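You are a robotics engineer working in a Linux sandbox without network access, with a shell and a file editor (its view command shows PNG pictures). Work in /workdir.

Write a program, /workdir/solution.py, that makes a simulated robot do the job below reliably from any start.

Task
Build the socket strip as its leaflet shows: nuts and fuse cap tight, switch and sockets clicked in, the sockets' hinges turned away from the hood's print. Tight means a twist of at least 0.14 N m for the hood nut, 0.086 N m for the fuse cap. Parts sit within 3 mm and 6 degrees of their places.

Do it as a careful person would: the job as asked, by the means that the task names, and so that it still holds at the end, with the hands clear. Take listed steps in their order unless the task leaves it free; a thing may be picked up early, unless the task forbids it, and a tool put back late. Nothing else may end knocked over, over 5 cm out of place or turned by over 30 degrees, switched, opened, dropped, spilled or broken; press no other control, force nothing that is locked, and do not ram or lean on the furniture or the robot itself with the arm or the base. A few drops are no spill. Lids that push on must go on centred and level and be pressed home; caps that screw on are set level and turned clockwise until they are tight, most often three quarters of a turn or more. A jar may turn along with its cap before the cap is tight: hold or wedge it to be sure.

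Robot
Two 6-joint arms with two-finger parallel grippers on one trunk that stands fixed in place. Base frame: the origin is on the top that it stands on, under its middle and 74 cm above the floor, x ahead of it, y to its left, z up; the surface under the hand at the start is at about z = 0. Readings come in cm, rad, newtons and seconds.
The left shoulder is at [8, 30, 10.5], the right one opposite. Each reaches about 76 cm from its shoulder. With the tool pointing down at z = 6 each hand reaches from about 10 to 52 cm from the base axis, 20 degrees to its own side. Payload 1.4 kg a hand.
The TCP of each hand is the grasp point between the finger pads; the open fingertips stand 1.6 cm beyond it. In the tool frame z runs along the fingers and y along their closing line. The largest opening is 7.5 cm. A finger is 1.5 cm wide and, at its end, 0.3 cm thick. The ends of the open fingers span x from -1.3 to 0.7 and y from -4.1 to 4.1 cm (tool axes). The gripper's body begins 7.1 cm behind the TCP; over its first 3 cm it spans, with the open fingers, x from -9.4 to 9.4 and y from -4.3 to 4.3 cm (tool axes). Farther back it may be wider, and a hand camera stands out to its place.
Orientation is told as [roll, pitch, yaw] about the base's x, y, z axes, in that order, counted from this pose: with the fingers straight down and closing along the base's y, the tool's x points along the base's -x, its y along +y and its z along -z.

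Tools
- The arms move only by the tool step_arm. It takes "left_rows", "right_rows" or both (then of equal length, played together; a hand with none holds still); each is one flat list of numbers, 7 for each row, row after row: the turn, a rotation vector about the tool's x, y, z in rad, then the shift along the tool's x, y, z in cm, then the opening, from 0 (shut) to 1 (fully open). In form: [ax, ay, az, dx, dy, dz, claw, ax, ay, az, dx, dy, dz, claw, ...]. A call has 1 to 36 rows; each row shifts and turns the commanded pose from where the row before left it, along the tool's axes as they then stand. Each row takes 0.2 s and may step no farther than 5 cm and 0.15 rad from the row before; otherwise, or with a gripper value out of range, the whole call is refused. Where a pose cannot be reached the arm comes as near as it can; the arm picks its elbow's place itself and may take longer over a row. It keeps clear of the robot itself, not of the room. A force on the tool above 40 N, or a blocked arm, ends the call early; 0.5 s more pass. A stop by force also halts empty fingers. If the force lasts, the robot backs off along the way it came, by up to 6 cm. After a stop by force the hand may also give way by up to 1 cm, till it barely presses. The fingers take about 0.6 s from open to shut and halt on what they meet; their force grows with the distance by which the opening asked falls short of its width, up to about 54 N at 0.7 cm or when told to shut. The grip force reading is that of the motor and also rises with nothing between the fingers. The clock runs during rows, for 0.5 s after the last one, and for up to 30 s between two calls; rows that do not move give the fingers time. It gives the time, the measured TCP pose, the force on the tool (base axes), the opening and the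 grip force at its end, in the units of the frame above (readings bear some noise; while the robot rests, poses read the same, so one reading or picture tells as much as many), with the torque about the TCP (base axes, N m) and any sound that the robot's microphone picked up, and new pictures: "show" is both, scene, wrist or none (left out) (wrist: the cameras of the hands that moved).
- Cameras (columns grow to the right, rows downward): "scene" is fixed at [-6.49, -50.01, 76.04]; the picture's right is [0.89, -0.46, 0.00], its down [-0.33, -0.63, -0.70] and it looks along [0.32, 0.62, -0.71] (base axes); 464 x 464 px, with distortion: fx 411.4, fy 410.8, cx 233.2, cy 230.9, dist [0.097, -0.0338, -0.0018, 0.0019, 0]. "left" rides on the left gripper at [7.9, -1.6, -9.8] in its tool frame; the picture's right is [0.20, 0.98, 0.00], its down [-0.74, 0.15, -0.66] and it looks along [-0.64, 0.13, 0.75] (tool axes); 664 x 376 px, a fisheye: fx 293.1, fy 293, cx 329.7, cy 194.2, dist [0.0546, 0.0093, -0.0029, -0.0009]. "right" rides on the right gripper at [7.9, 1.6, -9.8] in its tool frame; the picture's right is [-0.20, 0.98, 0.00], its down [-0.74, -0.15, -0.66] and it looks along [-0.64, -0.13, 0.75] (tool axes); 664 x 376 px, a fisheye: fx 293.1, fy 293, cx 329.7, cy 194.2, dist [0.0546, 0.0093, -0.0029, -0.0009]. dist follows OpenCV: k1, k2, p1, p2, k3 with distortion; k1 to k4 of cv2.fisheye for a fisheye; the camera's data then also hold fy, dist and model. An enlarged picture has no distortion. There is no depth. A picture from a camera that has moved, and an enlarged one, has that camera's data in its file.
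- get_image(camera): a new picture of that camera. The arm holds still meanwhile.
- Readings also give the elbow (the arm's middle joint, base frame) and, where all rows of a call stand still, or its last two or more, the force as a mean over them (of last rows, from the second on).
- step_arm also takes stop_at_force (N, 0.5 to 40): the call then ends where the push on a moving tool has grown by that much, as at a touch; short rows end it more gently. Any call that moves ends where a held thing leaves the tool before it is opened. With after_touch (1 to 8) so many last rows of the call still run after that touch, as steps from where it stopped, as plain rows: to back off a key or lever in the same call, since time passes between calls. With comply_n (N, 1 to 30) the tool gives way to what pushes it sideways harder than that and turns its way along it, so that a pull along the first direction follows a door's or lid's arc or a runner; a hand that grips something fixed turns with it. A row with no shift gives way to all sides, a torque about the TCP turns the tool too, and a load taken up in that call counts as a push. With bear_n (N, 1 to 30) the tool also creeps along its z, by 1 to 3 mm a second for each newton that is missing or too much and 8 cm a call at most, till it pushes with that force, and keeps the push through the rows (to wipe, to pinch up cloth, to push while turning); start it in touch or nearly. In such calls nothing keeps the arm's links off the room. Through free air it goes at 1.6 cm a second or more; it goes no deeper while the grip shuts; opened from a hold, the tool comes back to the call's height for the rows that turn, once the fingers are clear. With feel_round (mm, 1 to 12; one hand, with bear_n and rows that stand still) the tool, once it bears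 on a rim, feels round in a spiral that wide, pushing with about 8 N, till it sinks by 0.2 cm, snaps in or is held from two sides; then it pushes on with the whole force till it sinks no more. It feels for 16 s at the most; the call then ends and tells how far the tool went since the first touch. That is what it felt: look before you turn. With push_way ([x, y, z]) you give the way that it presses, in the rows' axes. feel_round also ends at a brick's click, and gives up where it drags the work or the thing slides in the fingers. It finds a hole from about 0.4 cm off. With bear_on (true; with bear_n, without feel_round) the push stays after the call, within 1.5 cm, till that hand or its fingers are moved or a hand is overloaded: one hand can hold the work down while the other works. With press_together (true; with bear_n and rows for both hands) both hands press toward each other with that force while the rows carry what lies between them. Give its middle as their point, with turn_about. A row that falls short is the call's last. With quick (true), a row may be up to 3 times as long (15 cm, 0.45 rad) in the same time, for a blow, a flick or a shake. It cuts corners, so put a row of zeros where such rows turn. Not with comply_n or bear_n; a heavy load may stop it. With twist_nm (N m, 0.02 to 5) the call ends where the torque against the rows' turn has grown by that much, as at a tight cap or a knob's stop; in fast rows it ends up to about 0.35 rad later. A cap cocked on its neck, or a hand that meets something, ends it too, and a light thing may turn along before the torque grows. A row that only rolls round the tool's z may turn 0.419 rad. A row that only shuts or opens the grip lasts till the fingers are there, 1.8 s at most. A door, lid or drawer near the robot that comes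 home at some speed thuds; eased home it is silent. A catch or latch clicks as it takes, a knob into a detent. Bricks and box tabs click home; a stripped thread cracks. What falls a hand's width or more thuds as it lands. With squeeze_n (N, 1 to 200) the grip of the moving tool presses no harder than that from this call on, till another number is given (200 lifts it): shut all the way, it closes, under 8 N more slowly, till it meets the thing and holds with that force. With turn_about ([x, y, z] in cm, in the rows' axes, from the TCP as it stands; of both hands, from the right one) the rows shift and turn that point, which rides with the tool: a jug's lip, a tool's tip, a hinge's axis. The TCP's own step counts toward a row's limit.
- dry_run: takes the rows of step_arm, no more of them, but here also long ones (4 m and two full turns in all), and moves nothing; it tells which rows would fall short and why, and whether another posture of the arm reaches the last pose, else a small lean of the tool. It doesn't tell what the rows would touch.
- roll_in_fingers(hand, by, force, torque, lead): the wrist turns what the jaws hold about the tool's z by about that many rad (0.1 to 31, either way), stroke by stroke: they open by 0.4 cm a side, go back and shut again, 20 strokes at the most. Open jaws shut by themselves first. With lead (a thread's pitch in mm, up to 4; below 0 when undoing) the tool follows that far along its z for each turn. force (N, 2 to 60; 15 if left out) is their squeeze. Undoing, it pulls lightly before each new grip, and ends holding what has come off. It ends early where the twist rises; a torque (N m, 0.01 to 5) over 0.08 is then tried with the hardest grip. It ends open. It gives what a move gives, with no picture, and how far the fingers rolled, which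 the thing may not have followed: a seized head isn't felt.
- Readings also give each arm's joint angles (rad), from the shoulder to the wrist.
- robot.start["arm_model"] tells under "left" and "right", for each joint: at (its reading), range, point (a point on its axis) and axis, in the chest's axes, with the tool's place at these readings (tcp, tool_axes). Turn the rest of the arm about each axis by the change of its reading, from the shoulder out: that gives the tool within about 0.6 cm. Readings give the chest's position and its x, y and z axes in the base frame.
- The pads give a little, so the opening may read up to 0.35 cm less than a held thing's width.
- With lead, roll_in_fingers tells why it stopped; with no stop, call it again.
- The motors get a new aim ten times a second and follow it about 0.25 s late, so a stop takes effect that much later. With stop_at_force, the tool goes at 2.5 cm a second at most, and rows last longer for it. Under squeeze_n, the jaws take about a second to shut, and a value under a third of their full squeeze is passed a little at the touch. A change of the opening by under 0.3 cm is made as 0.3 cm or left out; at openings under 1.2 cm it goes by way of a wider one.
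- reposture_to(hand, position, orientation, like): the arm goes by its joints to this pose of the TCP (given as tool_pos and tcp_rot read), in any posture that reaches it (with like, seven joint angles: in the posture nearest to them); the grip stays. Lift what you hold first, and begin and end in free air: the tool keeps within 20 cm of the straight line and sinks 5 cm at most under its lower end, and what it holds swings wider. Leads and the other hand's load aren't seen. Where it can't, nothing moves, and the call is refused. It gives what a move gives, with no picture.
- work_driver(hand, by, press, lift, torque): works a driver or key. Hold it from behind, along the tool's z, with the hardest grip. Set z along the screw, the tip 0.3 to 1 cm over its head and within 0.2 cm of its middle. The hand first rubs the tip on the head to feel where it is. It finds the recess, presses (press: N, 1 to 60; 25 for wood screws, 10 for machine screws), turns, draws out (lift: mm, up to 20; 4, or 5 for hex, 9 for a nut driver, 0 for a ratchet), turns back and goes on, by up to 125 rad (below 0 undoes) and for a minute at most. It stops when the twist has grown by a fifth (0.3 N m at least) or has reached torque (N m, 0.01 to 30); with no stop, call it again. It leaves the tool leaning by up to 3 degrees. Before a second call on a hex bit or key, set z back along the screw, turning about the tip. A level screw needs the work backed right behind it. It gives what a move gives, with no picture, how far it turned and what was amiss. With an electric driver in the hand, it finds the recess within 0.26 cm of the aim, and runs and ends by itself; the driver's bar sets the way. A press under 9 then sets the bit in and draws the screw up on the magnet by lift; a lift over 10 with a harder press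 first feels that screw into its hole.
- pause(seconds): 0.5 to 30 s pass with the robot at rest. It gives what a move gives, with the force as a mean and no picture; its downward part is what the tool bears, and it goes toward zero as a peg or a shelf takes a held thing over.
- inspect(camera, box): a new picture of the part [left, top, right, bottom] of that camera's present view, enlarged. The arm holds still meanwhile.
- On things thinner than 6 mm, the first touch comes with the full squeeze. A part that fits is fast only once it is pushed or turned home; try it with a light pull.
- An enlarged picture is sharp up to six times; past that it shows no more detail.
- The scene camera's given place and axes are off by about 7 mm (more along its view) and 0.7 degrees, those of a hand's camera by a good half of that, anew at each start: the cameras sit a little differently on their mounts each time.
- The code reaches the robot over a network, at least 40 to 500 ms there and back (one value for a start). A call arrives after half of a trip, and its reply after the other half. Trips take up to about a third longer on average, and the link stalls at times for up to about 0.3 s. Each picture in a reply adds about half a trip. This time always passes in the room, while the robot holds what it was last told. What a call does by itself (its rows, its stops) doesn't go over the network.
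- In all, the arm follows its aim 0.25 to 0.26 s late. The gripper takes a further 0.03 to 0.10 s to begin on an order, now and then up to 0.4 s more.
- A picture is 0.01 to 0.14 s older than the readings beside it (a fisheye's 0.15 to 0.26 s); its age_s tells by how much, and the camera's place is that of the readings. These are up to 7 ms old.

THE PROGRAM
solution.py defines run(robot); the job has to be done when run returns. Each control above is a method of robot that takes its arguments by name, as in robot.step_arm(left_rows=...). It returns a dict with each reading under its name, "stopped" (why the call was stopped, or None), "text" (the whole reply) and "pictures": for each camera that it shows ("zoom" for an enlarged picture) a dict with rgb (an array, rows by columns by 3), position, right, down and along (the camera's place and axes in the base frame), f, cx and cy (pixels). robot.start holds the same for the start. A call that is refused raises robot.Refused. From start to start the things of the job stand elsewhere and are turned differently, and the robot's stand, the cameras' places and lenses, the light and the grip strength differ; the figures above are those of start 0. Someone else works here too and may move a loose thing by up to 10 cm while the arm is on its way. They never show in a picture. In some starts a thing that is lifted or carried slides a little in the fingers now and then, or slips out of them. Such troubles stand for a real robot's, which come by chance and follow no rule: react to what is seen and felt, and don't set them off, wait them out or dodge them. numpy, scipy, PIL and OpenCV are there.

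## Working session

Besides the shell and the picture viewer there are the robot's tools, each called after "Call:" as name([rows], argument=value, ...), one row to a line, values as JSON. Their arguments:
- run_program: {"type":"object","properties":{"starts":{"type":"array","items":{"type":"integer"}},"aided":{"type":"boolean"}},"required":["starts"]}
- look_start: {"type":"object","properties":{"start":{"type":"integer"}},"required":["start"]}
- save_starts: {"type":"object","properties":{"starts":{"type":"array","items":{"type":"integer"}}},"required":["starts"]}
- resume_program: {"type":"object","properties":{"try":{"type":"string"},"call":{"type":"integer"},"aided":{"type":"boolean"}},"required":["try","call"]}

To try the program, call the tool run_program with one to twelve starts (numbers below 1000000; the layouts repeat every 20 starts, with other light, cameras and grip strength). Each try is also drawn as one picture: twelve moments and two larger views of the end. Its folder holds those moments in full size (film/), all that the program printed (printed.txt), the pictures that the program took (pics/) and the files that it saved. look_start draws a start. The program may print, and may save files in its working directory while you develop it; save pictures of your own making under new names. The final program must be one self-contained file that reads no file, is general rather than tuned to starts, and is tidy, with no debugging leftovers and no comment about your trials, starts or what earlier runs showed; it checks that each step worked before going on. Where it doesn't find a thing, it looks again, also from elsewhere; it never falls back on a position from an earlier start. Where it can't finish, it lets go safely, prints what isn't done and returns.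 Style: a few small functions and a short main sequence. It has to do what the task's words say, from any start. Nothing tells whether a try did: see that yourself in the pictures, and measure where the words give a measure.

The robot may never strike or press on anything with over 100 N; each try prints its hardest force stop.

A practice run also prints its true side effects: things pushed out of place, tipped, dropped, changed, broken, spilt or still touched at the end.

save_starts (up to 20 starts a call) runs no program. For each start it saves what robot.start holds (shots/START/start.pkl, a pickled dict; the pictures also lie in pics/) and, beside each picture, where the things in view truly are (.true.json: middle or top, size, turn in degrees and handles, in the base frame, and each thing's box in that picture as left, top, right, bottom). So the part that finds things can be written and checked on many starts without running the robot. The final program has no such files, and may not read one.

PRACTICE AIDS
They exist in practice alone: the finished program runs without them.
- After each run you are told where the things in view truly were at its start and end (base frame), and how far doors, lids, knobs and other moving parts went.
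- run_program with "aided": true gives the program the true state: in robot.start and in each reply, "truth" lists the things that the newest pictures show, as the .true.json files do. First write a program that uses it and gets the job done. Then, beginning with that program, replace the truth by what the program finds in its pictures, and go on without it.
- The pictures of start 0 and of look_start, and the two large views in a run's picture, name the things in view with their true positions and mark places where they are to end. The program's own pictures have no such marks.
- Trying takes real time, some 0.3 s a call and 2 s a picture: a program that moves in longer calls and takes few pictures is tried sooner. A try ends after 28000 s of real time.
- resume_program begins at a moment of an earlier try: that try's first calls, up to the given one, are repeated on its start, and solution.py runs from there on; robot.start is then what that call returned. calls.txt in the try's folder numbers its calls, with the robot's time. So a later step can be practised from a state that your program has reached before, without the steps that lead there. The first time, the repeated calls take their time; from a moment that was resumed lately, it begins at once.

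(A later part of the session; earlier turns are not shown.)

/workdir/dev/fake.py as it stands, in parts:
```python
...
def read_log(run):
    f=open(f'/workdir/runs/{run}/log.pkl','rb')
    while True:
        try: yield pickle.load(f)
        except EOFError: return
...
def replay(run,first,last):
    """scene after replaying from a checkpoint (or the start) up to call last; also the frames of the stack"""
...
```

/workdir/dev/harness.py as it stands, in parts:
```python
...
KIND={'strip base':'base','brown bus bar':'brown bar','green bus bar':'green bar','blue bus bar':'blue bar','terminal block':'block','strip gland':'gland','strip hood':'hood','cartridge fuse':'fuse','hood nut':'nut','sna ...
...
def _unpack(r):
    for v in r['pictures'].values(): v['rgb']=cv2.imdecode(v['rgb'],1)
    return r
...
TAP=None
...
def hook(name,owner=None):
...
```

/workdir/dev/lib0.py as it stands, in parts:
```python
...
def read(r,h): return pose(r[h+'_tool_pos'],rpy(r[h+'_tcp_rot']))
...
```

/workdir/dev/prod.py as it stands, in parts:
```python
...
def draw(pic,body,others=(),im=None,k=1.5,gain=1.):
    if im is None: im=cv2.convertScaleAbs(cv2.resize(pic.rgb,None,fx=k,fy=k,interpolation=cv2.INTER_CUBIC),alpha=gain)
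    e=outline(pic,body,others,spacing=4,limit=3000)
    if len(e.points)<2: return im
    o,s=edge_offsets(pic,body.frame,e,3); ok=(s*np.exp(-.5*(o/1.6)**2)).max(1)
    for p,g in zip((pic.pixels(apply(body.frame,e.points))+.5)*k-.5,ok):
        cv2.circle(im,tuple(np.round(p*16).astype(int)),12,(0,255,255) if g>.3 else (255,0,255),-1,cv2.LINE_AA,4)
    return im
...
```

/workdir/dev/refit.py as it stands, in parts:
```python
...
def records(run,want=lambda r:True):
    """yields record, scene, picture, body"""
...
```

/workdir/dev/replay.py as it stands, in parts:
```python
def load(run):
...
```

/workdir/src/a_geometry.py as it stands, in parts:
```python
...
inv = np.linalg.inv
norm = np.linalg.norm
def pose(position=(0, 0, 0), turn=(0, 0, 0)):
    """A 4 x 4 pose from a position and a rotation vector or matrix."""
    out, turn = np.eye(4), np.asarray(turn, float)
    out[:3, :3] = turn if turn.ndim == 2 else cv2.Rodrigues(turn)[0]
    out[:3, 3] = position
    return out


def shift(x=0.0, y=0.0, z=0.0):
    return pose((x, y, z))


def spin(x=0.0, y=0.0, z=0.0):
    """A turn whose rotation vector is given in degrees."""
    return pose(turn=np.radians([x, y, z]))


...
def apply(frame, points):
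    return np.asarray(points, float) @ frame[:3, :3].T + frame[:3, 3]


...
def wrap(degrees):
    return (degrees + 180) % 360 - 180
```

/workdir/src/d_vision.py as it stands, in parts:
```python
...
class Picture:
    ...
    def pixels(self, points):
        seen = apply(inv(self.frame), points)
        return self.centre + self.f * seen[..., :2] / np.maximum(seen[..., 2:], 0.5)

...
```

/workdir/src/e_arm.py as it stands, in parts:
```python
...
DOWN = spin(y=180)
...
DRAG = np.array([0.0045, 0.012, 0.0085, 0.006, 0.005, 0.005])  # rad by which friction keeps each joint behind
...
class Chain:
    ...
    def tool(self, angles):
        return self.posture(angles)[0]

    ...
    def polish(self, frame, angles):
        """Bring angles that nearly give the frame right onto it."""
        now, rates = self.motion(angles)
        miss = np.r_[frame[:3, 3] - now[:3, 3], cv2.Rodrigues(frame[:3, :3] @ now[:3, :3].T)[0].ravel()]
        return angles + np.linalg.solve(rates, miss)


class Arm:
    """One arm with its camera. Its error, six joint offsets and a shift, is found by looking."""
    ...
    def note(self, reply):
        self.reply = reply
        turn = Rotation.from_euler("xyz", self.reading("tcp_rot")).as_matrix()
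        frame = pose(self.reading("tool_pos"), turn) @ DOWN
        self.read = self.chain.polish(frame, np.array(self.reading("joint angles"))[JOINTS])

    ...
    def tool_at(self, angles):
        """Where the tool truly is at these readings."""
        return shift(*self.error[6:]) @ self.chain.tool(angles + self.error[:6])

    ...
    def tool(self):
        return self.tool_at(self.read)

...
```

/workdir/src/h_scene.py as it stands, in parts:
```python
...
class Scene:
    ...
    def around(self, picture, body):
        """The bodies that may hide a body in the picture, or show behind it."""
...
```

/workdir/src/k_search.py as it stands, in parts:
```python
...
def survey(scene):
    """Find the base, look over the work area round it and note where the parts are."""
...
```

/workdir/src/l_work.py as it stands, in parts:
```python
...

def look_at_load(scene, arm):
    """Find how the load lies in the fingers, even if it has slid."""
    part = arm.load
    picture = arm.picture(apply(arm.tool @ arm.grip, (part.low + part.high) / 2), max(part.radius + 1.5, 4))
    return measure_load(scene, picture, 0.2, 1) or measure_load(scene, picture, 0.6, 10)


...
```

View /tmp/a.png

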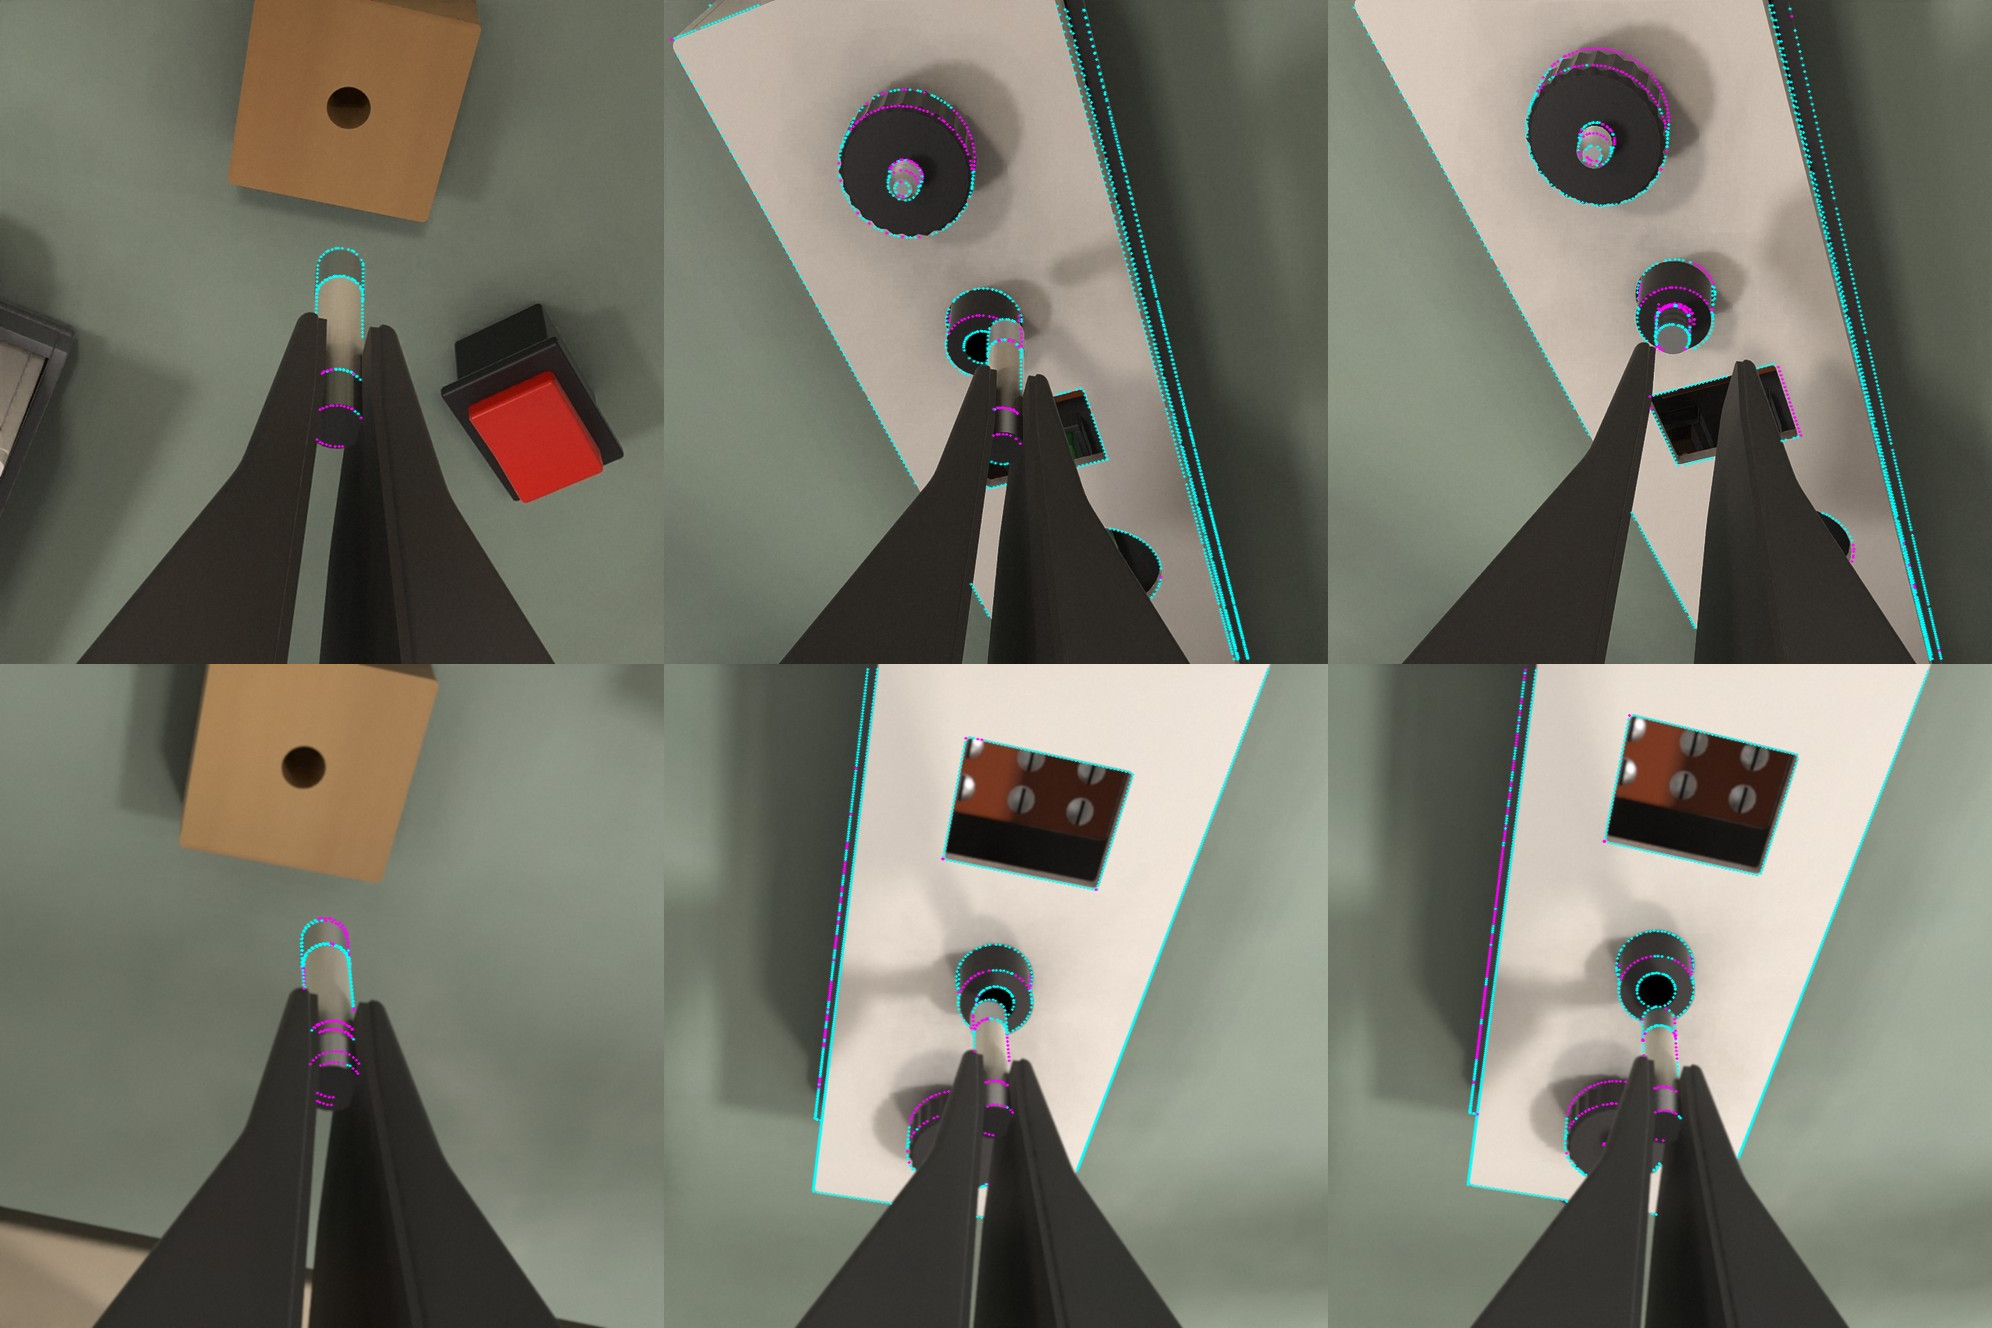

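```bash
cd /workdir; export OMP_NUM_THREADS=1; cat dev/fake.py | head -30; cat > dev/tr.py <<'E'
# python3 dev/tr.py run kind first last: truth of a part in the true strip's frame, call by call
exec(open('/workdir/dev/survey.py').read())
def true_rel(run,kind,a,b):
    log=read_log(run); next(log); base=None; seen={}
    for n,nm,k,r in log:
        if n>b: break
        if isinstance(r,str) or not r.get('truth'): continue
        T=r['truth']
        for t in T:
            if t['name']=='strip base': base=t
        if n<a or base is None: continue
        B=shift(*base['centre'][:2])@spin(z=base['yaw'])
        yield n,nm,base,[(apply(inv(B),t['centre']),wrap(t['yaw']-base['yaw']),t) for t in T if KIND.get(t['name'])==kind]
if __name__=='__main__':
    run,kind,a,b=sys.argv[1:5]
    for n,nm,base,ps in true_rel(run,kind,int(a),int(b)):
        if nm!='dry_run': print(n,nm[:4],base['centre'],base['yaw'],'|',*[f'{p.round(2)} {y:.0f}'+(' '+str(t['size']) if sys.argv[5:] else '') for p,y,t in ps if abs(p[1])<8])
E
python3 dev/tr.py 038_start205 fuse 498 532 s;  python3 dev/tr.py 038_start200 fuse 399 409 s
```

```text
# replays a recorded run: Fake(run,first) answers each call after `first` with the recorded reply
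class Done(Exception): pass
def read_log(run):
    f=open(f'/workdir/runs/{run}/log.pkl','rb')
    while True:
        try: yield pickle.load(f)
        except EOFError: return
class Fake:
    class Refused(Exception): pass
    def __init__(s,run,first=0,last=10**9):
        s.log=read_log(run); s.start=_unpack(next(s.log)); s.first=first; s.last=last
    def __getattr__(s,name):
        def call(**k):
            for n,nm,kk,r in s.log:
                if n>s.last: break
                if n>s.first:
                    assert nm==name,(n,nm,name)
                    if isinstance(r,str): raise s.Refused(r)
                    return _unpack(r)
            raise Done
        return call
def replay(run,first,last):
    """scene after replaying from a checkpoint (or the start) up to call last; also the frames of the stack"""
    d='/tmp/rp/'+run; os.makedirs(d,exist_ok=True); os.chdir(d); open('res.txt','w'); open('fits.pkl','w')
    try:
        if first: scene=resume(Fake(run,first,last),run,first,True); go_on(scene)
        else: scene=Scene(Tap(Fake(run,0,last),0,True)); survey(scene); go_on(scene)
    except Done as e:
        tb=e.__traceback__; stack={}
        while tb: stack[tb.tb_frame.f_code.co_name]=tb.tb_frame.f_locals; tb=tb.tb_next
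498 step [33.0, 12.7, 2.9] -97.0 | [-0.89  0.7  13.  ] -83 [0.6, 0.6, 3.2]
499 insp [33.0, 12.7, 2.9] -97.0 | [-0.89  0.7  13.  ] -83 [0.6, 0.6, 3.2]
500 step [33.0, 12.7, 2.9] -97.0 | [-9.4   0.26  7.2 ] -1 [0.6, 0.6, 3.2]
501 insp [33.0, 12.7, 2.9] -97.0 | [-9.4   0.26  7.2 ] -1 [0.6, 0.6, 3.2]
502 step [33.1, 12.7, 2.9] -97.0 | [-9.69  0.12  6.6 ] 0 [0.6, 0.6, 3.2]
503 step [33.1, 12.7, 2.9] -97.0 | [-9.8   0.21  6.6 ] 0 [0.6, 0.6, 3.2]
504 step [33.1, 12.7, 2.9] -97.0 | [-9.69  0.12  6.6 ] -1 [0.6, 0.6, 3.2]
505 step [33.1, 12.7, 2.9] -97.0 | [-9.7   0.22  6.6 ] 0 [0.6, 0.6, 3.2]
506 step [33.1, 12.7, 2.9] -97.0 | [-9.8   0.21  6.6 ] 0 [0.6, 0.6, 3.2]
507 step [33.1, 12.7, 2.9] -97.0 | [-9.77  0.01  6.6 ] 0 [0.6, 0.6, 3.2]
508 step [33.1, 12.7, 2.9] -97.0 | [-9.81  0.31  6.6 ] 0 [0.6, 0.6, 3.2]
509 step [33.1, 12.7, 2.9] -97.0 | [-9.77  0.01  6.6 ] -1 [0.6, 0.6, 3.2]
510 step [33.1, 12.7, 2.9] -97.0 | [-9.76 -0.09  7.1 ] 0 [0.6, 0.6, 3.2]
511 insp [33.1, 12.7, 2.9] -97.0 | [-9.76 -0.09  7.1 ] 0 [0.6, 0.6, 3.2]
512 step [33.1, 12.7, 2.9] -97.0 | [-9.59  0.13  6.6 ] -1 [0.6, 0.6, 3.2]
513 step [33.1, 12.7, 2.9] -97.0 | [-9.59  0.13  6.6 ] -1 [0.6, 0.6, 3.2]
514 step [33.1, 12.7, 2.9] -97.0 | [-9.58  0.03  6.6 ] -1 [0.6, 0.6, 3.2]
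515 step [33.1, 12.7, 2.9] -97.0 | [-9.59  0.13  6.6 ] -1 [0.6, 0.6, 3.2]
516 step [33.1, 12.7, 2.9] -97.0 | [-9.6   0.23  6.6 ] -1 [0.6, 0.6, 3.2]
517 step [33.1, 12.7, 2.9] -97.0 | [-9.58  0.03  6.6 ] -1 [0.6, 0.6, 3.2]
518 step [33.1, 12.7, 2.9] -97.0 | [-9.5   0.24  6.6 ] -1 [0.6, 0.6, 3.2]
519 step [33.1, 12.7, 2.9] -97.0 | [-9.67  0.02  6.6 ] -1 [0.6, 0.6, 3.2]
520 step [33.1, 12.7, 2.9] -97.0 | [-9.66 -0.08  7.3 ] 0 [0.6, 0.6, 3.2]
521 insp [33.1, 12.7, 2.9] -97.0 | [-9.66 -0.08  7.3 ] 0 [0.6, 0.6, 3.2]
522 step [33.1, 12.7, 2.9] -97.0 | [-9.6   0.23  6.6 ] -1 [0.6, 0.6, 3.2]
523 step [33.1, 12.7, 2.9] -97.0 | [-9.58  0.03  6.6 ] -1 [0.6, 0.6, 3.2]
524 step [33.1, 12.7, 2.9] -97.0 | [-9.59  0.13  6.6 ] -1 [0.6, 0.6, 3.2]
525 step [33.1, 12.7, 2.9] -97.0 | [-9.59  0.13  6.6 ] -1 [0.6, 0.6, 3.2]
526 step [33.1, 12.7, 2.9] -97.0 | [-9.59  0.13  6.6 ] -1 [0.6, 0.6, 3.2]
527 step [33.1, 12.7, 2.9] -97.0 | [-9.58  0.03  6.6 ] -1 [0.6, 0.6, 3.2]
528 step [33.1, 12.7, 2.9] -97.0 | [-9.51  0.34  6.6 ] -1 [0.6, 0.6, 3.2]
529 step [33.1, 12.7, 2.9] -97.0 | [-9.7   0.22  6.6 ] -1 [0.6, 0.6, 3.2]
530 step [33.1, 12.7, 2.9] -97.0 | [-9.76 -0.09  7.4 ] -1 [0.6, 0.6, 3.2]
531 insp [33.1, 12.7, 2.9] -97.0 | [-9.76 -0.09  7.4 ] -1 [0.6, 0.6, 3.2]
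532 insp [33.1, 12.7, 2.9] -97.0 | [-9.76 -0.09  7.4 ] -1 [0.6, 0.6, 3.2]
399 step [30.3, 8.6, 2.9] -85.0 | [-9.88  0.66  7.3 ] -30 [0.6, 0.6, 3.2]
400 insp [30.3, 8.6, 2.9] -85.0 | [-9.88  0.66  7.3 ] -30 [0.6, 0.6, 3.2]
401 step [30.3, 8.6, 2.9] -85.0 | [-9.31  0.31  6.6 ] -30 [0.6, 0.6, 3.2]
402 step [30.3, 8.6, 2.9] -85.0 | [-9.43  0.12  6.6 ] -30 [0.6, 0.6, 3.2]
403 step [30.3, 8.6, 2.9] -85.0 | [-9.43  0.12  6.6 ] -30 [0.6, 0.6, 3.2]
404 step [30.3, 8.6, 2.9] -85.0 | [-9.33  0.11  5.8 ] -30 [0.6, 0.6, 3.2]
405 step [30.4, 8.6, 2.9] -85.0 | [-9.43  0.02  5.  ] -30 [0.6, 0.6, 3.2]
406 step [30.4, 8.6, 2.9] -85.0 | [-9.43  0.02  5.  ] -30 [0.6, 0.6, 3.2]
407 step [30.4, 8.6, 2.9] -85.0 | [-9.34 -0.09  4.  ] -30 [0.6, 0.6, 3.2]
408 step [30.4, 8.6, 2.9] -85.0 | [-9.34 -0.09  4.  ] -30 [0.6, 0.6, 3.2]
409 insp [30.4, 8.6, 2.9] -85.0 | [-9.34 -0.09  4.  ] -30 [0.6, 0.6, 3.2]
```

```bash
cd /workdir; export OMP_NUM_THREADS=1; cat > /tmp/x.py <<'E'
exec(open('/workdir/dev/survey.py').read())
DRAW=False
out=[]
@hook('play',Arm)
def _(f,self,route,*a,**k):
    ok=f(self,route,*a,**k); who=sys._getframe(2).f_code.co_name
    if who in('settle','peck','ease_up','trace'):
        d=(self.tool-self.tool_at(self.aim))[:3,3]; r=(self.tool[:3,3]-self.chain.foot); r[2]=0; R=norm(r); r/=R; t=np.cross([0,0,1],r)
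        print(TAP.n,who,self.hand[0],self.load and self.load.kind,'r %.0f'%R,'rad %+.0f tan %+.0f z %+.0f'%(d@r*100,d@t*100,d[2]*100),((self.read-self.aim)/DRAG).round(1))
    return ok
replay('038_start205',359,535)
E
python3 /tmp/x.py
```

```text
365 settle r None r 21 rad -24 tan +11 z -4 [ 1.1 -0.3  0.7  0.4  0.1  0.4]
366 settle r None r 21 rad -35 tan +9 z -10 [ 1.  -0.3  1.1  0.3  0.1  0.5]
372 peck r nut r 40 rad -6 tan +14 z +59 [ 1.4 -1.3  0.   0.7  1.1  0.9]
373 peck r nut r 39 rad -11 tan +0 z +12 [ 0.5 -0.7  1.1 -0.8  0.8  1. ]
374 peck r nut r 39 rad -4 tan +8 z +39 [ 1.  -0.8 -0.1  0.6  1.   1.5]
377 ease_up r None r 39 rad -27 tan -0 z -72 [ 0.1  0.3  2.7 -2.5 -0.1  0. ]
485 ease_up r None r 39 rad -14 tan +5 z -31 [ 0.4  0.5  0.5  0.1 -0.  -0.2]
491 settle l None r 40 rad -11 tan +14 z -22 [-0.5  0.4  0.2  0.2  0.6  0.2]
492 settle l None r 40 rad -14 tan +17 z -25 [-0.5  0.5  0.   0.6  1.1  0.2]
494 ease_up l fuse r 40 rad -20 tan +4 z -64 [-0.1  0.6  1.8 -1.9  0.6 -0.1]
fuse: the fuse is not to be seen in the fingers
502 peck l fuse r 30 rad +9 tan +12 z +97 [-0.9 -1.7 -1.9  2.9 -0.1 -0.8]
503 peck l fuse r 30 rad +11 tan +14 z +78 [-0.2 -0.7 -2.7  3.8  1.2 -0.5]
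504 peck l fuse r 30 rad +12 tan +11 z +77 [-0.5 -0.9 -2.2  2.9  0.4 -1.2]
505 peck l fuse r 30 rad +10 tan +16 z +76 [-0.6 -1.2 -1.8  2.5  0.7 -0.1]
506 peck l fuse r 30 rad +10 tan +13 z +78 [-0.6 -0.9 -2.3  3.4  0.4 -0.5]
507 peck l fuse r 30 rad +5 tan +13 z +76 [-0.2 -1.3 -1.7  2.8  1.1  0. ]
508 peck l fuse r 30 rad +8 tan +20 z +79 [-1.  -1.2 -1.9  2.9  0.8 -0.2]
509 peck l fuse r 30 rad +1 tan +5 z +79 [-0.1 -1.2 -2.   3.4  0.4 -0.9]
512 peck l fuse r 30 rad +9 tan +15 z +99 [-0.6 -1.4 -2.6  4.1  0.7 -0.4]
513 peck l fuse r 30 rad +14 tan +14 z +76 [-0.4 -1.1 -1.9  2.4  0.7 -0.7]
514 peck l fuse r 30 rad +9 tan +13 z +76 [-0.7 -1.1 -1.9  2.7  0.3 -0.9]
515 peck l fuse r 30 rad +10 tan +28 z +75 [-1.5 -1.1 -1.9  2.7  0.8 -0.3]
516 peck l fuse r 30 rad +14 tan +12 z +75 [-0.3 -1.1 -2.   2.5  0.7 -0.1]
517 peck l fuse r 30 rad +18 tan +18 z +75 [-0.4 -1.1 -2.   2.4  1.1  0.3]
518 peck l fuse r 30 rad +9 tan +12 z +74 [-0.3 -1.  -2.   2.9  0.8 -0. ]
519 peck l fuse r 30 rad +3 tan +8 z +73 [ 0.2 -0.9 -2.2  3.6  1.2 -0.5]
522 peck l fuse r 30 rad +12 tan +19 z +98 [-0.7 -1.5 -2.4  3.6  1.   0.1]
523 peck l fuse r 30 rad +0 tan +11 z +74 [-0.1 -1.3 -1.7  3.   1.1  0.2]
524 peck l fuse r 30 rad +14 tan +15 z +77 [-0.5 -0.9 -2.2  2.9  0.7 -0.8]
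525 peck l fuse r 30 rad +12 tan +19 z +74 [-0.6 -0.8 -2.4  3.3  1.1 -0.4]
526 peck l fuse r 30 rad +7 tan +6 z +72 [ 0.3 -1.3 -1.4  2.2  1.  -0.1]
527 peck l fuse r 30 rad +12 tan +16 z +75 [-0.4 -0.9 -2.3  3.2  1.1 -0. ]
528 peck l fuse r 30 rad +13 tan +17 z +76 [-0.7 -1.1 -2.   2.5  0.7 -1.4]
529 peck l fuse r 30 rad +12 tan +18 z +75 [-0.9 -1.3 -1.6  2.   0.6 -0.5]
fuse: the fuse does not enter its seat
533 ease_up l fuse r 29 rad -12 tan +5 z -29 [-0.2  0.3  0.9 -0.7  0.5  0. ]
```

```bash
cd /workdir; export OMP_NUM_THREADS=1; cat > /tmp/x.py <<'E'
exec(open('/workdir/dev/survey.py').read())
DRAW=False
run=sys.argv[1]
# commanded pose integrated from the rows, against the reading, for calls that end in a shake
log=read_log(run); start=_unpack(next(log))
class R: pass
R.start=start; arms={h:Arm(R,h) for h in('left','right')}; cmd={h:arms[h].chain.tool(arms[h].read) for h in arms}; last={h:0 for h in arms}
for n,nm,k,r in log:
    if isinstance(r,str) or nm in('inspect','dry_run'): continue
    h=k.get('hand') or ('left' if 'left_rows' in k else 'right'); A=arms[h]; A.note(r)
    if nm=='reposture_to': cmd[h]=pose(k['position'],Rotation.from_euler('xyz',k['orientation']).as_matrix())@DOWN; last[h]=n; continue
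    rows=np.reshape(k[h+'_rows'],(-1,7))
    for x in rows: cmd[h]=cmd[h]@pose(x[3:6],x[:3])
    if len(rows)==9 and (rows[1:7,3:6]*rows[2:8,3:6]).sum(1).max()<0:
        aim=A.chain.polish(cmd[h],A.read); d=(A.chain.tool(A.read)-cmd[h])[:3,3]; rr=cmd[h][:3,3]-A.chain.foot; rr[2]=0; RR=norm(rr); rr/=RR; t=np.cross([0,0,1],rr)
        print(n,h[0],last[h],'r %.0f az %4.0f'%(RR,np.degrees(np.arctan2(rr[1],rr[0]))),'rad %+3.0f tan %+3.0f z %+3.0f'%(d@rr*100,d@t*100,d[2]*100),((A.read-aim)/DRAG).round(1))
E
for s in 205 200 212; do echo $s; python3 /tmp/x.py 038_start$s; done
```

```text
205
71 l 1 r 22 az   14 rad  +2 tan -10 z  -3 [ 1.1  0.3 -0.2  0.1  0.1  0.2]
92 l 1 r 48 az    9 rad -17 tan  -4 z  -6 [ 0.2  0.1 -0.1  1.2  0.2  0.1]
93 l 1 r 48 az    9 rad  -0 tan  -4 z +14 [ 0.2  0.3 -1.4  1.6 -0.  -0.8]
114 l 1 r 51 az  -20 rad -10 tan -15 z -26 [ 0.7 -0.   1.3 -1.  -0.  -0.5]
115 l 1 r 51 az  -20 rad  +2 tan  -8 z -19 [ 0.4  0.5 -0.4  0.1  0.  -0.5]
136 l 1 r 26 az  -62 rad -11 tan  -2 z  -4 [-0.1  0.1  0.1  0.4 -0.6 -1.1]
158 l 1 r 28 az   -3 rad -27 tan  -7 z -35 [ 0.2  0.5  1.1 -0.4 -0.1  0.1]
194 l 1 r 45 az  -36 rad -14 tan  +9 z -21 [-0.7  0.3  0.3  0.3 -0.6 -0.1]
195 l 1 r 45 az  -36 rad  -9 tan  -1 z -32 [-0.2  0.5  0.4 -0.3 -0.5  0.3]
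365 r 4 r 21 az   40 rad -24 tan +12 z  -6 [ 1.1 -0.3  0.7  0.4  0.   0.4]
366 r 4 r 21 az   40 rad -34 tan +12 z -12 [ 1.  -0.3  1.1  0.3  0.1  0.5]
491 l 356 r 40 az    1 rad -11 tan +14 z -22 [-0.6  0.4  0.2  0.2  0.6  0.2]
492 l 356 r 40 az    1 rad -14 tan +17 z -25 [-0.5  0.5  0.   0.6  1.1  0.2]
200
76 l 1 r 15 az    3 rad  -3 tan  +2 z  +1 [-0.2  0.1 -0.1  0.3  0.   0.4]
97 l 1 r 24 az   30 rad -10 tan  +1 z  -6 [0.1 0.1 0.2 0.2 0.2 0.2]
156 l 1 r 34 az   18 rad  -6 tan  -0 z -14 [ 0.1  0.4 -0.   0.2  0.1 -0.3]
173 l 1 r 41 az  -32 rad -13 tan  -2 z -19 [0.3 0.3 0.3 0.2 0.3 0.1]
174 l 1 r 41 az  -32 rad -16 tan  -0 z -21 [ 0.2  0.3  0.4  0.2  0.3 -0. ]
203 l 1 r 18 az  -48 rad  -9 tan  -4 z  +4 [ 0.2  0.1 -0.2  1.  -0.2  0.8]
294 r 4 r 15 az   51 rad  -7 tan  +3 z  -4 [ 0.  -0.   0.2 -0.  -0.3  0.4]
393 l 283 r 28 az    5 rad  +6 tan +16 z -18 [-1.2  0.6 -0.1 -0.7  0.2  0.7]
394 l 283 r 28 az    5 rad  +8 tan +20 z -25 [-1.5  0.9 -0.1 -0.9  0.3  0.7]
424 l 283 r 28 az    5 rad  -1 tan +12 z -19 [-0.6  0.6  0.1 -0.5  0.5  0.9]
436 l 283 r 28 az    5 rad +15 tan  +8 z -18 [-0.5  0.9 -0.5 -0.6  0.5  0.3]
437 l 283 r 28 az    5 rad +23 tan +11 z -18 [-0.7  1.  -0.7 -0.8  0.6  0.4]
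212
66 l 1 r 36 az   52 rad  +1 tan  -5 z -14 [ 0.3  0.5 -0.3  0.2 -0.1 -0.3]
87 l 1 r 49 az   42 rad  +3 tan  -4 z -15 [ 0.   0.1  0.3 -0.7 -0.5 -0.2]
108 l 1 r 27 az   71 rad  -4 tan  +2 z -16 [-0.5  0.5  0.  -0.2 -0.6 -0.6]
129 l 1 r 18 az   84 rad +92 tan -15 z +55 [ 0.6  0.1 -3.  -0.6 -0.7  1.1]
130 l 1 r 18 az   85 rad +126 tan -18 z +65 [ 0.8  0.9 -4.4 -0.7 -0.7  1.6]
142 l 1 r 18 az   85 rad  +2 tan  -5 z  -4 [ 0.3  0.7 -0.6  0.7 -0.2  0.2]
155 l 1 r 21 az   55 rad  +8 tan  +2 z  -6 [-1.   0.8 -0.6  0.3 -0.8 -1.1]
168 l 1 r 35 az  -33 rad -23 tan  -1 z -42 [-0.1  0.2  1.6 -1.3 -0.5 -0.2]
214 l 1 r 48 az  -14 rad  -6 tan  -2 z -19 [-0.5  0.1  0.5 -0.6 -1.5  0.1]
215 l 1 r 48 az  -14 rad  -3 tan  -8 z -16 [ 0.   0.1  0.5 -0.8 -0.9 -0.3]
228 l 1 r 38 az  -17 rad +12 tan  -2 z  +3 [ 0.   0.2 -0.4 -0.2 -0.4 -0.6]
317 l 309 r 47 az   -2 rad  -3 tan -11 z  +1 [ 0.6 -0.1  0.2 -0.1  0.2  0.3]
458 l 410 r 42 az   33 rad  -2 tan  +1 z  +4 [-0.  -0.1  0.   0.2  0.1 -0.1]
470 l 410 r 42 az   33 rad  -1 tan  -4 z  +1 [ 0.1 -0.  -0.1  0.1 -0.1  0.4]
482 l 410 r 42 az   32 rad  -2 tan  -5 z -17 [ 0.2  0.4  0.  -0.1 -0.2  0.2]
494 l 410 r 42 az   33 rad  +5 tan  -6 z +14 [ 0.2 -0.  -0.6  0.7 -0.3 -0.4]
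```

```bash
cd /workdir; grep -a "^\[35[4-8]\]" runs/038_start205/trace.txt | cut -c1-330; grep -a "^\[28[1-5]\]" runs/038_start200/trace.txt | cut -c1-330;  grep -a "^\[[14]\]" runs/038_start205/trace.txt | cut -c1-330; cat > /tmp/x.py <<'E'
exec(open('/workdir/dev/survey.py').read())
for run,ns in (('038_start205',(355,356)),('038_start200',(282,283))):
    log=read_log(run); next(log)
    for n,nm,k,r in log:
        if n in ns: print(n,k if nm=='reposture_to' else '',r['left_tool_pos'],r['left_tcp_rot'],r['left_joint angles'])
E
python3 /tmp/x.py
```

```text
[354] step_arm {'left_rows': 2} t 827.1 [32.47, 27.38, 5.84] F [-0.6, -0.6, 20.2] w 2.08 
[355] step_arm {'left_rows': 34, 'twist_nm': 0.2} t 828.5 [32.46, 27.18, 6.0] F [-0.3, -0.5, 1.0] w 2.08 stopped in row 4 (left hand): the torque grew by the amount asked; the commanded pose is now the measured one
[355] RES    ! stopped in row 4 (left hand): the torque grew by the amount asked; the commanded pose is now the measured one
[356] reposture_to {'hand': 'left'} t 829.3 [32.46, 27.18, 6.02] F [-0.2, -0.2, 0.5] w 2.08 
[357] step_arm {'left_rows': 1} t 830.2 [32.46, 27.18, 6.01] F [0.0, -0.5, -0.3] w 2.08 
[358] step_arm {'left_rows': 1} t 831.0 [32.46, 27.17, 6.01] F [-0.2, -0.2, 0.7] w 3.38 
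[358] RES     stroke 45..-54 STOP at 44
[281] step_arm {'left_rows': 2} t 647.5 [29.9, 21.83, 6.01] F [1.5, -0.9, 20.7] w 2.05 
[282] step_arm {'left_rows': 34, 'twist_nm': 0.2} t 650.1 [29.89, 21.72, 6.11] F [0.2, -0.6, 0.4] w 2.01 stopped in row 5 (left hand): the torque grew by the amount asked; the commanded pose is now the measured one
[282] RES    ! stopped in row 5 (left hand): the torque grew by the amount asked; the commanded pose is now the measured one
[283] reposture_to {'hand': 'left'} t 651.0 [29.89, 21.71, 6.12] F [0.3, 0.4, 0.0] w 2.0 
[284] step_arm {'left_rows': 1} t 651.8 [29.9, 21.72, 6.12] F [0.4, -0.4, 0.0] w 2.0 
[285] step_arm {'left_rows': 1} t 652.9 [29.9, 21.74, 6.12] F [0.1, 0.8, -1.0] w 3.3 
[285] RES     stroke 35..-64 STOP at 27
[1] reposture_to {'hand': 'left'} t 0.9 [39.6, 29.51, 12.06] F [0.2, -0.6, -0.7] w 7.5 
[4] reposture_to {'hand': 'right'} t 4.7 [39.84, -29.56, 12.43] F [-0.1, 0.0, 0.6] w 7.5 
355  [32.46, 27.18, 6.0] [-0.005, 0.002, 0.717] [-0.005, 0.129, 0.0, 1.948, 1.061, 1.566, 0.712]
356 {'hand': 'left', 'position': [32.46, 27.18, 6.0], 'orientation': [-0.005, 0.002, 0.717]} [32.46, 27.18, 6.02] [-0.005, 0.002, 0.716] [-0.005, 0.129, 0.0, 1.948, 1.061, 1.566, 0.71]
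282  [29.89, 21.72, 6.11] [-0.031, 0.032, 0.436] [0.201, 0.094, 0.0, 1.99, 1.065, 1.527, 0.637]
283 {'hand': 'left', 'position': [29.89, 21.72, 6.11], 'orientation': [-0.031, 0.032, 0.436]} [29.89, 21.71, 6.12] [-0.031, 0.032, 0.436] [0.201, 0.094, 0.0, 1.99, 1.065, 1.527, 0.637]
```

```bash
cd /workdir; export OMP_NUM_THREADS=1; grep -h -B1 "has not gone home" runs/038_start*/res.txt | grep seating; cat > /tmp/x.py <<'E'
exec(open('/workdir/dev/refit.py').read())
ims=[]
for run in (200,201,204,212,219):
    done=set()
    for r,scene,pic,body in records(f'038_start{run}',lambda r:r['name']=='fuse' and ('seating' in r['why'] or 'look_at_load' in r['why'])):
        key='seating' in r['why']
        if key in done: continue
        done.add(key)
        F=r['prior']; c=pic.pixels(apply(F,(0,0,2.7 if key else 1.6))); h=60 if key else 120
        im=draw(pic,body,scene.around(pic,body),k=4 if key else 2); k=4 if key else 2
        raw=cv2.resize(pic.rgb,None,fx=k,fy=k,interpolation=cv2.INTER_CUBIC)
        cut=lambda a:cv2.getRectSubPix(a,(200,480),tuple((c*k).tolist()))
        ims.append((key,np.hstack([cut(raw),cut(im)])))
cv2.imwrite('/tmp/a.png',np.vstack([np.hstack([i for k,i in ims if k==w]) for w in(True,False)])[...,::-1])
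E
python3 /tmp/x.py
```

```text
[409 976s]   seating (-3 +15 +51|-2.8 -0.9 -0.0) base [0.1 0.1]
[418 986s]   seating (-9 -23 +60|+0.9 +2.2 +0.2) base [-0.  -0.1]
[455 1103s]   seating (-1 -26 +59|-0.4 +4.3 -0.1) base [-0. -0.]
[443 1062s]   seating (+17 +14 +61|-2.6 -0.4 +0.3) base [0. 0.]
[580 1449s]   seating (-15 -3 +65|+3.4 +0.8 -0.3) base [-0.1  0. ]Traceback (most recent call last):
  File "/tmp/x.py", line 14, in <module>
    cv2.imwrite('/tmp/a.png',np.vstack([np.hstack([i for k,i in ims if k==w]) for w in(True,False)])[...,::-1])
                                        ~~~~~~~~~^^^^^^^^^^^^^^^^^^^^^^^^^^^^
    return _nx.concatenate(arrs, 1, dtype=dtype, casting=casting)
           ~~~~~~~~~~~~~~~^^^^^^^^^^^^^^^^^^^^^^^^^^^^^^^^^^^^^^^
ValueError: need at least one array to concatenate
```

View /tmp/a.png

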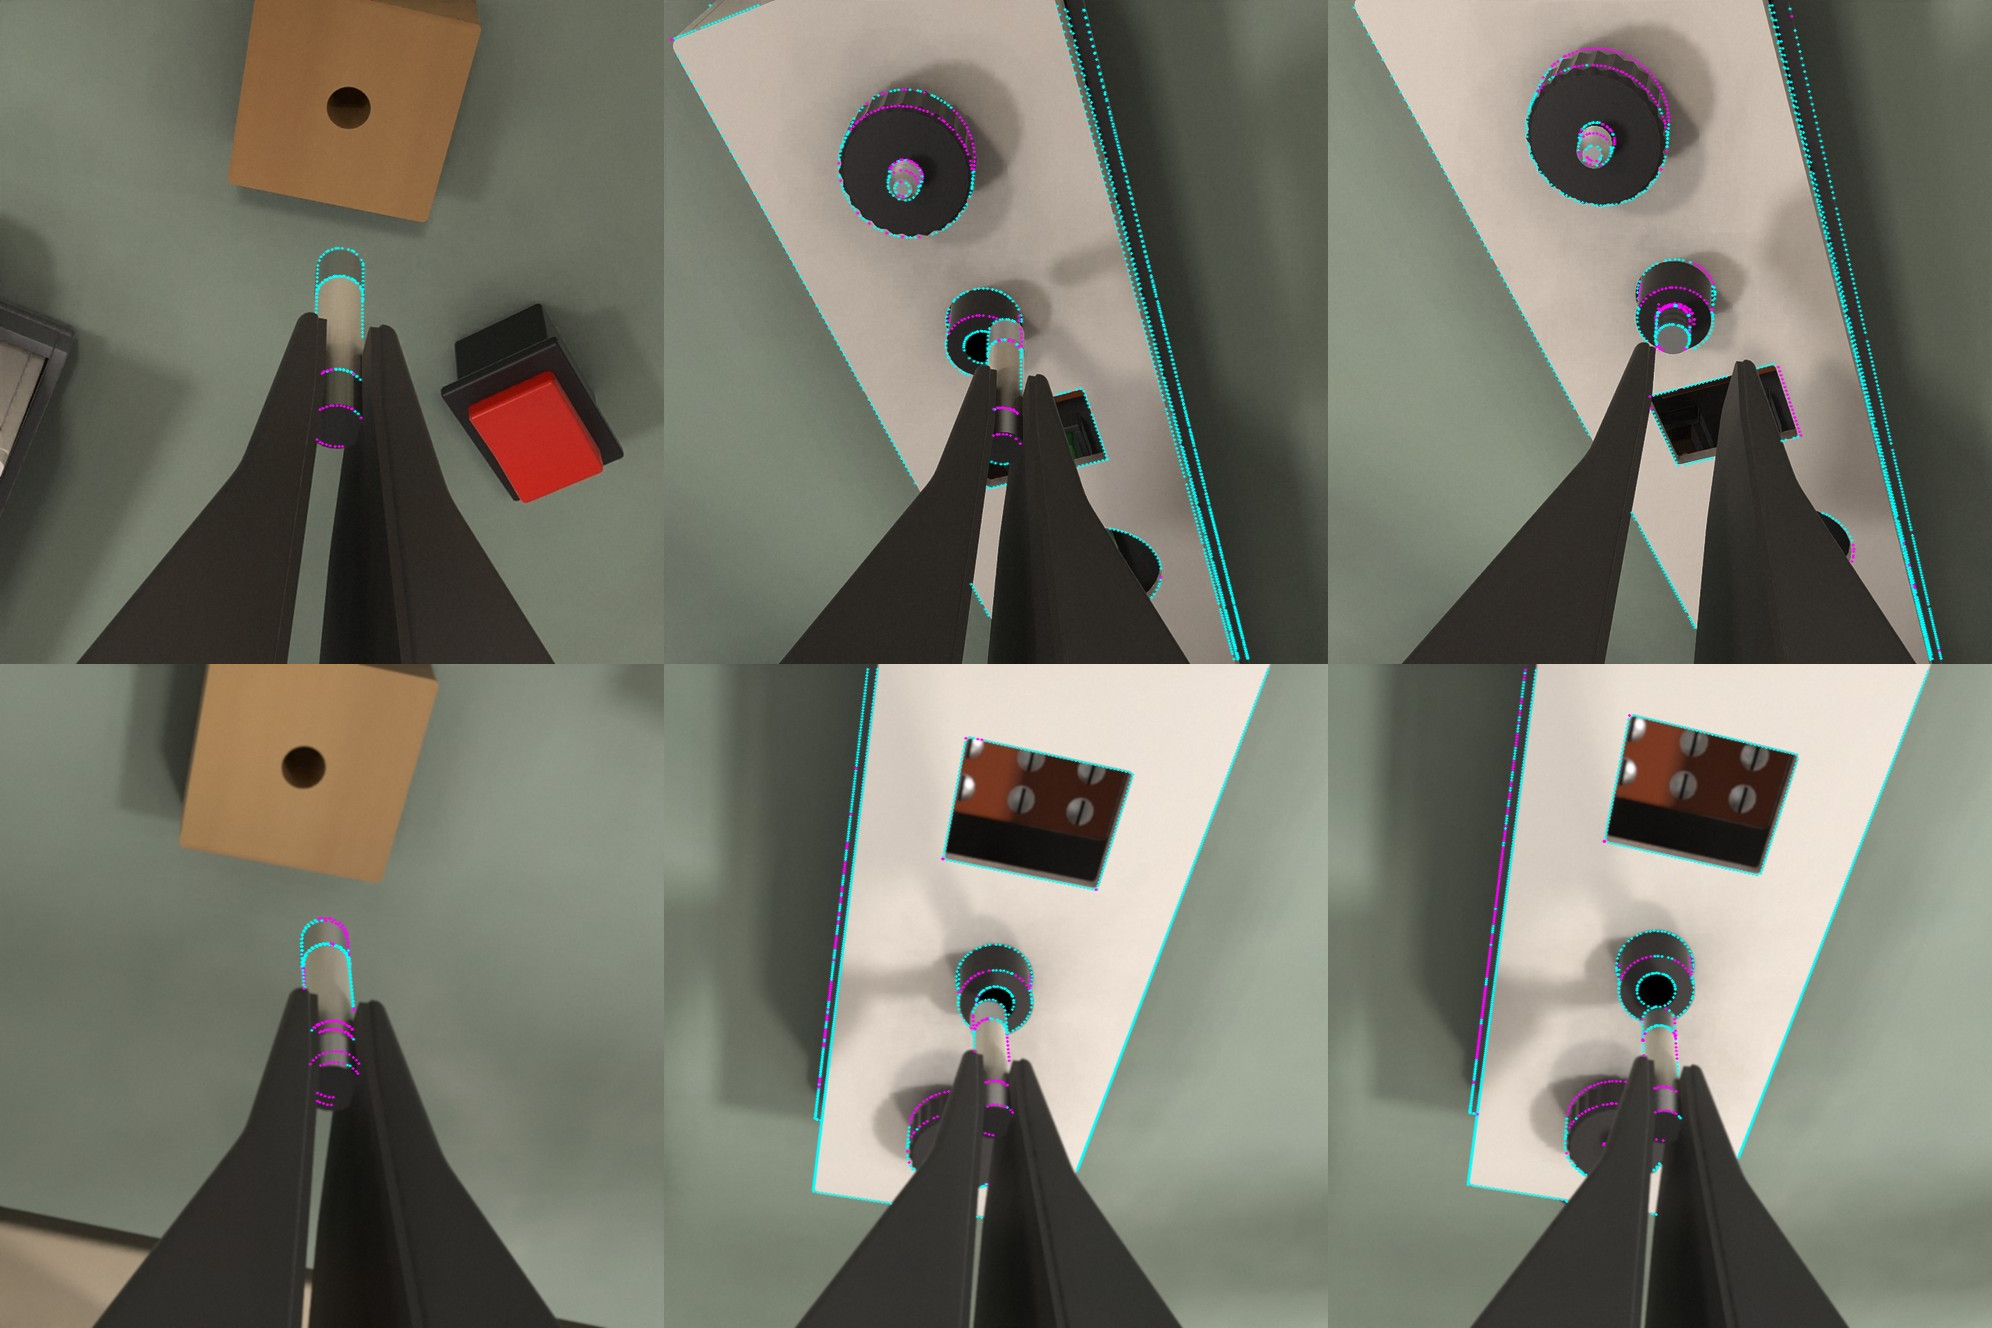

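```bash
cd /workdir; export OMP_NUM_THREADS=1; sed -i "s/ and ('seating' in r\['why'\] or 'look_at_load' in r\['why'\])//; s/key='seating' in r\['why'\]/key=not r['load']/" /tmp/x.py; python3 /tmp/x.py && echo ok
```

```text
ok
```

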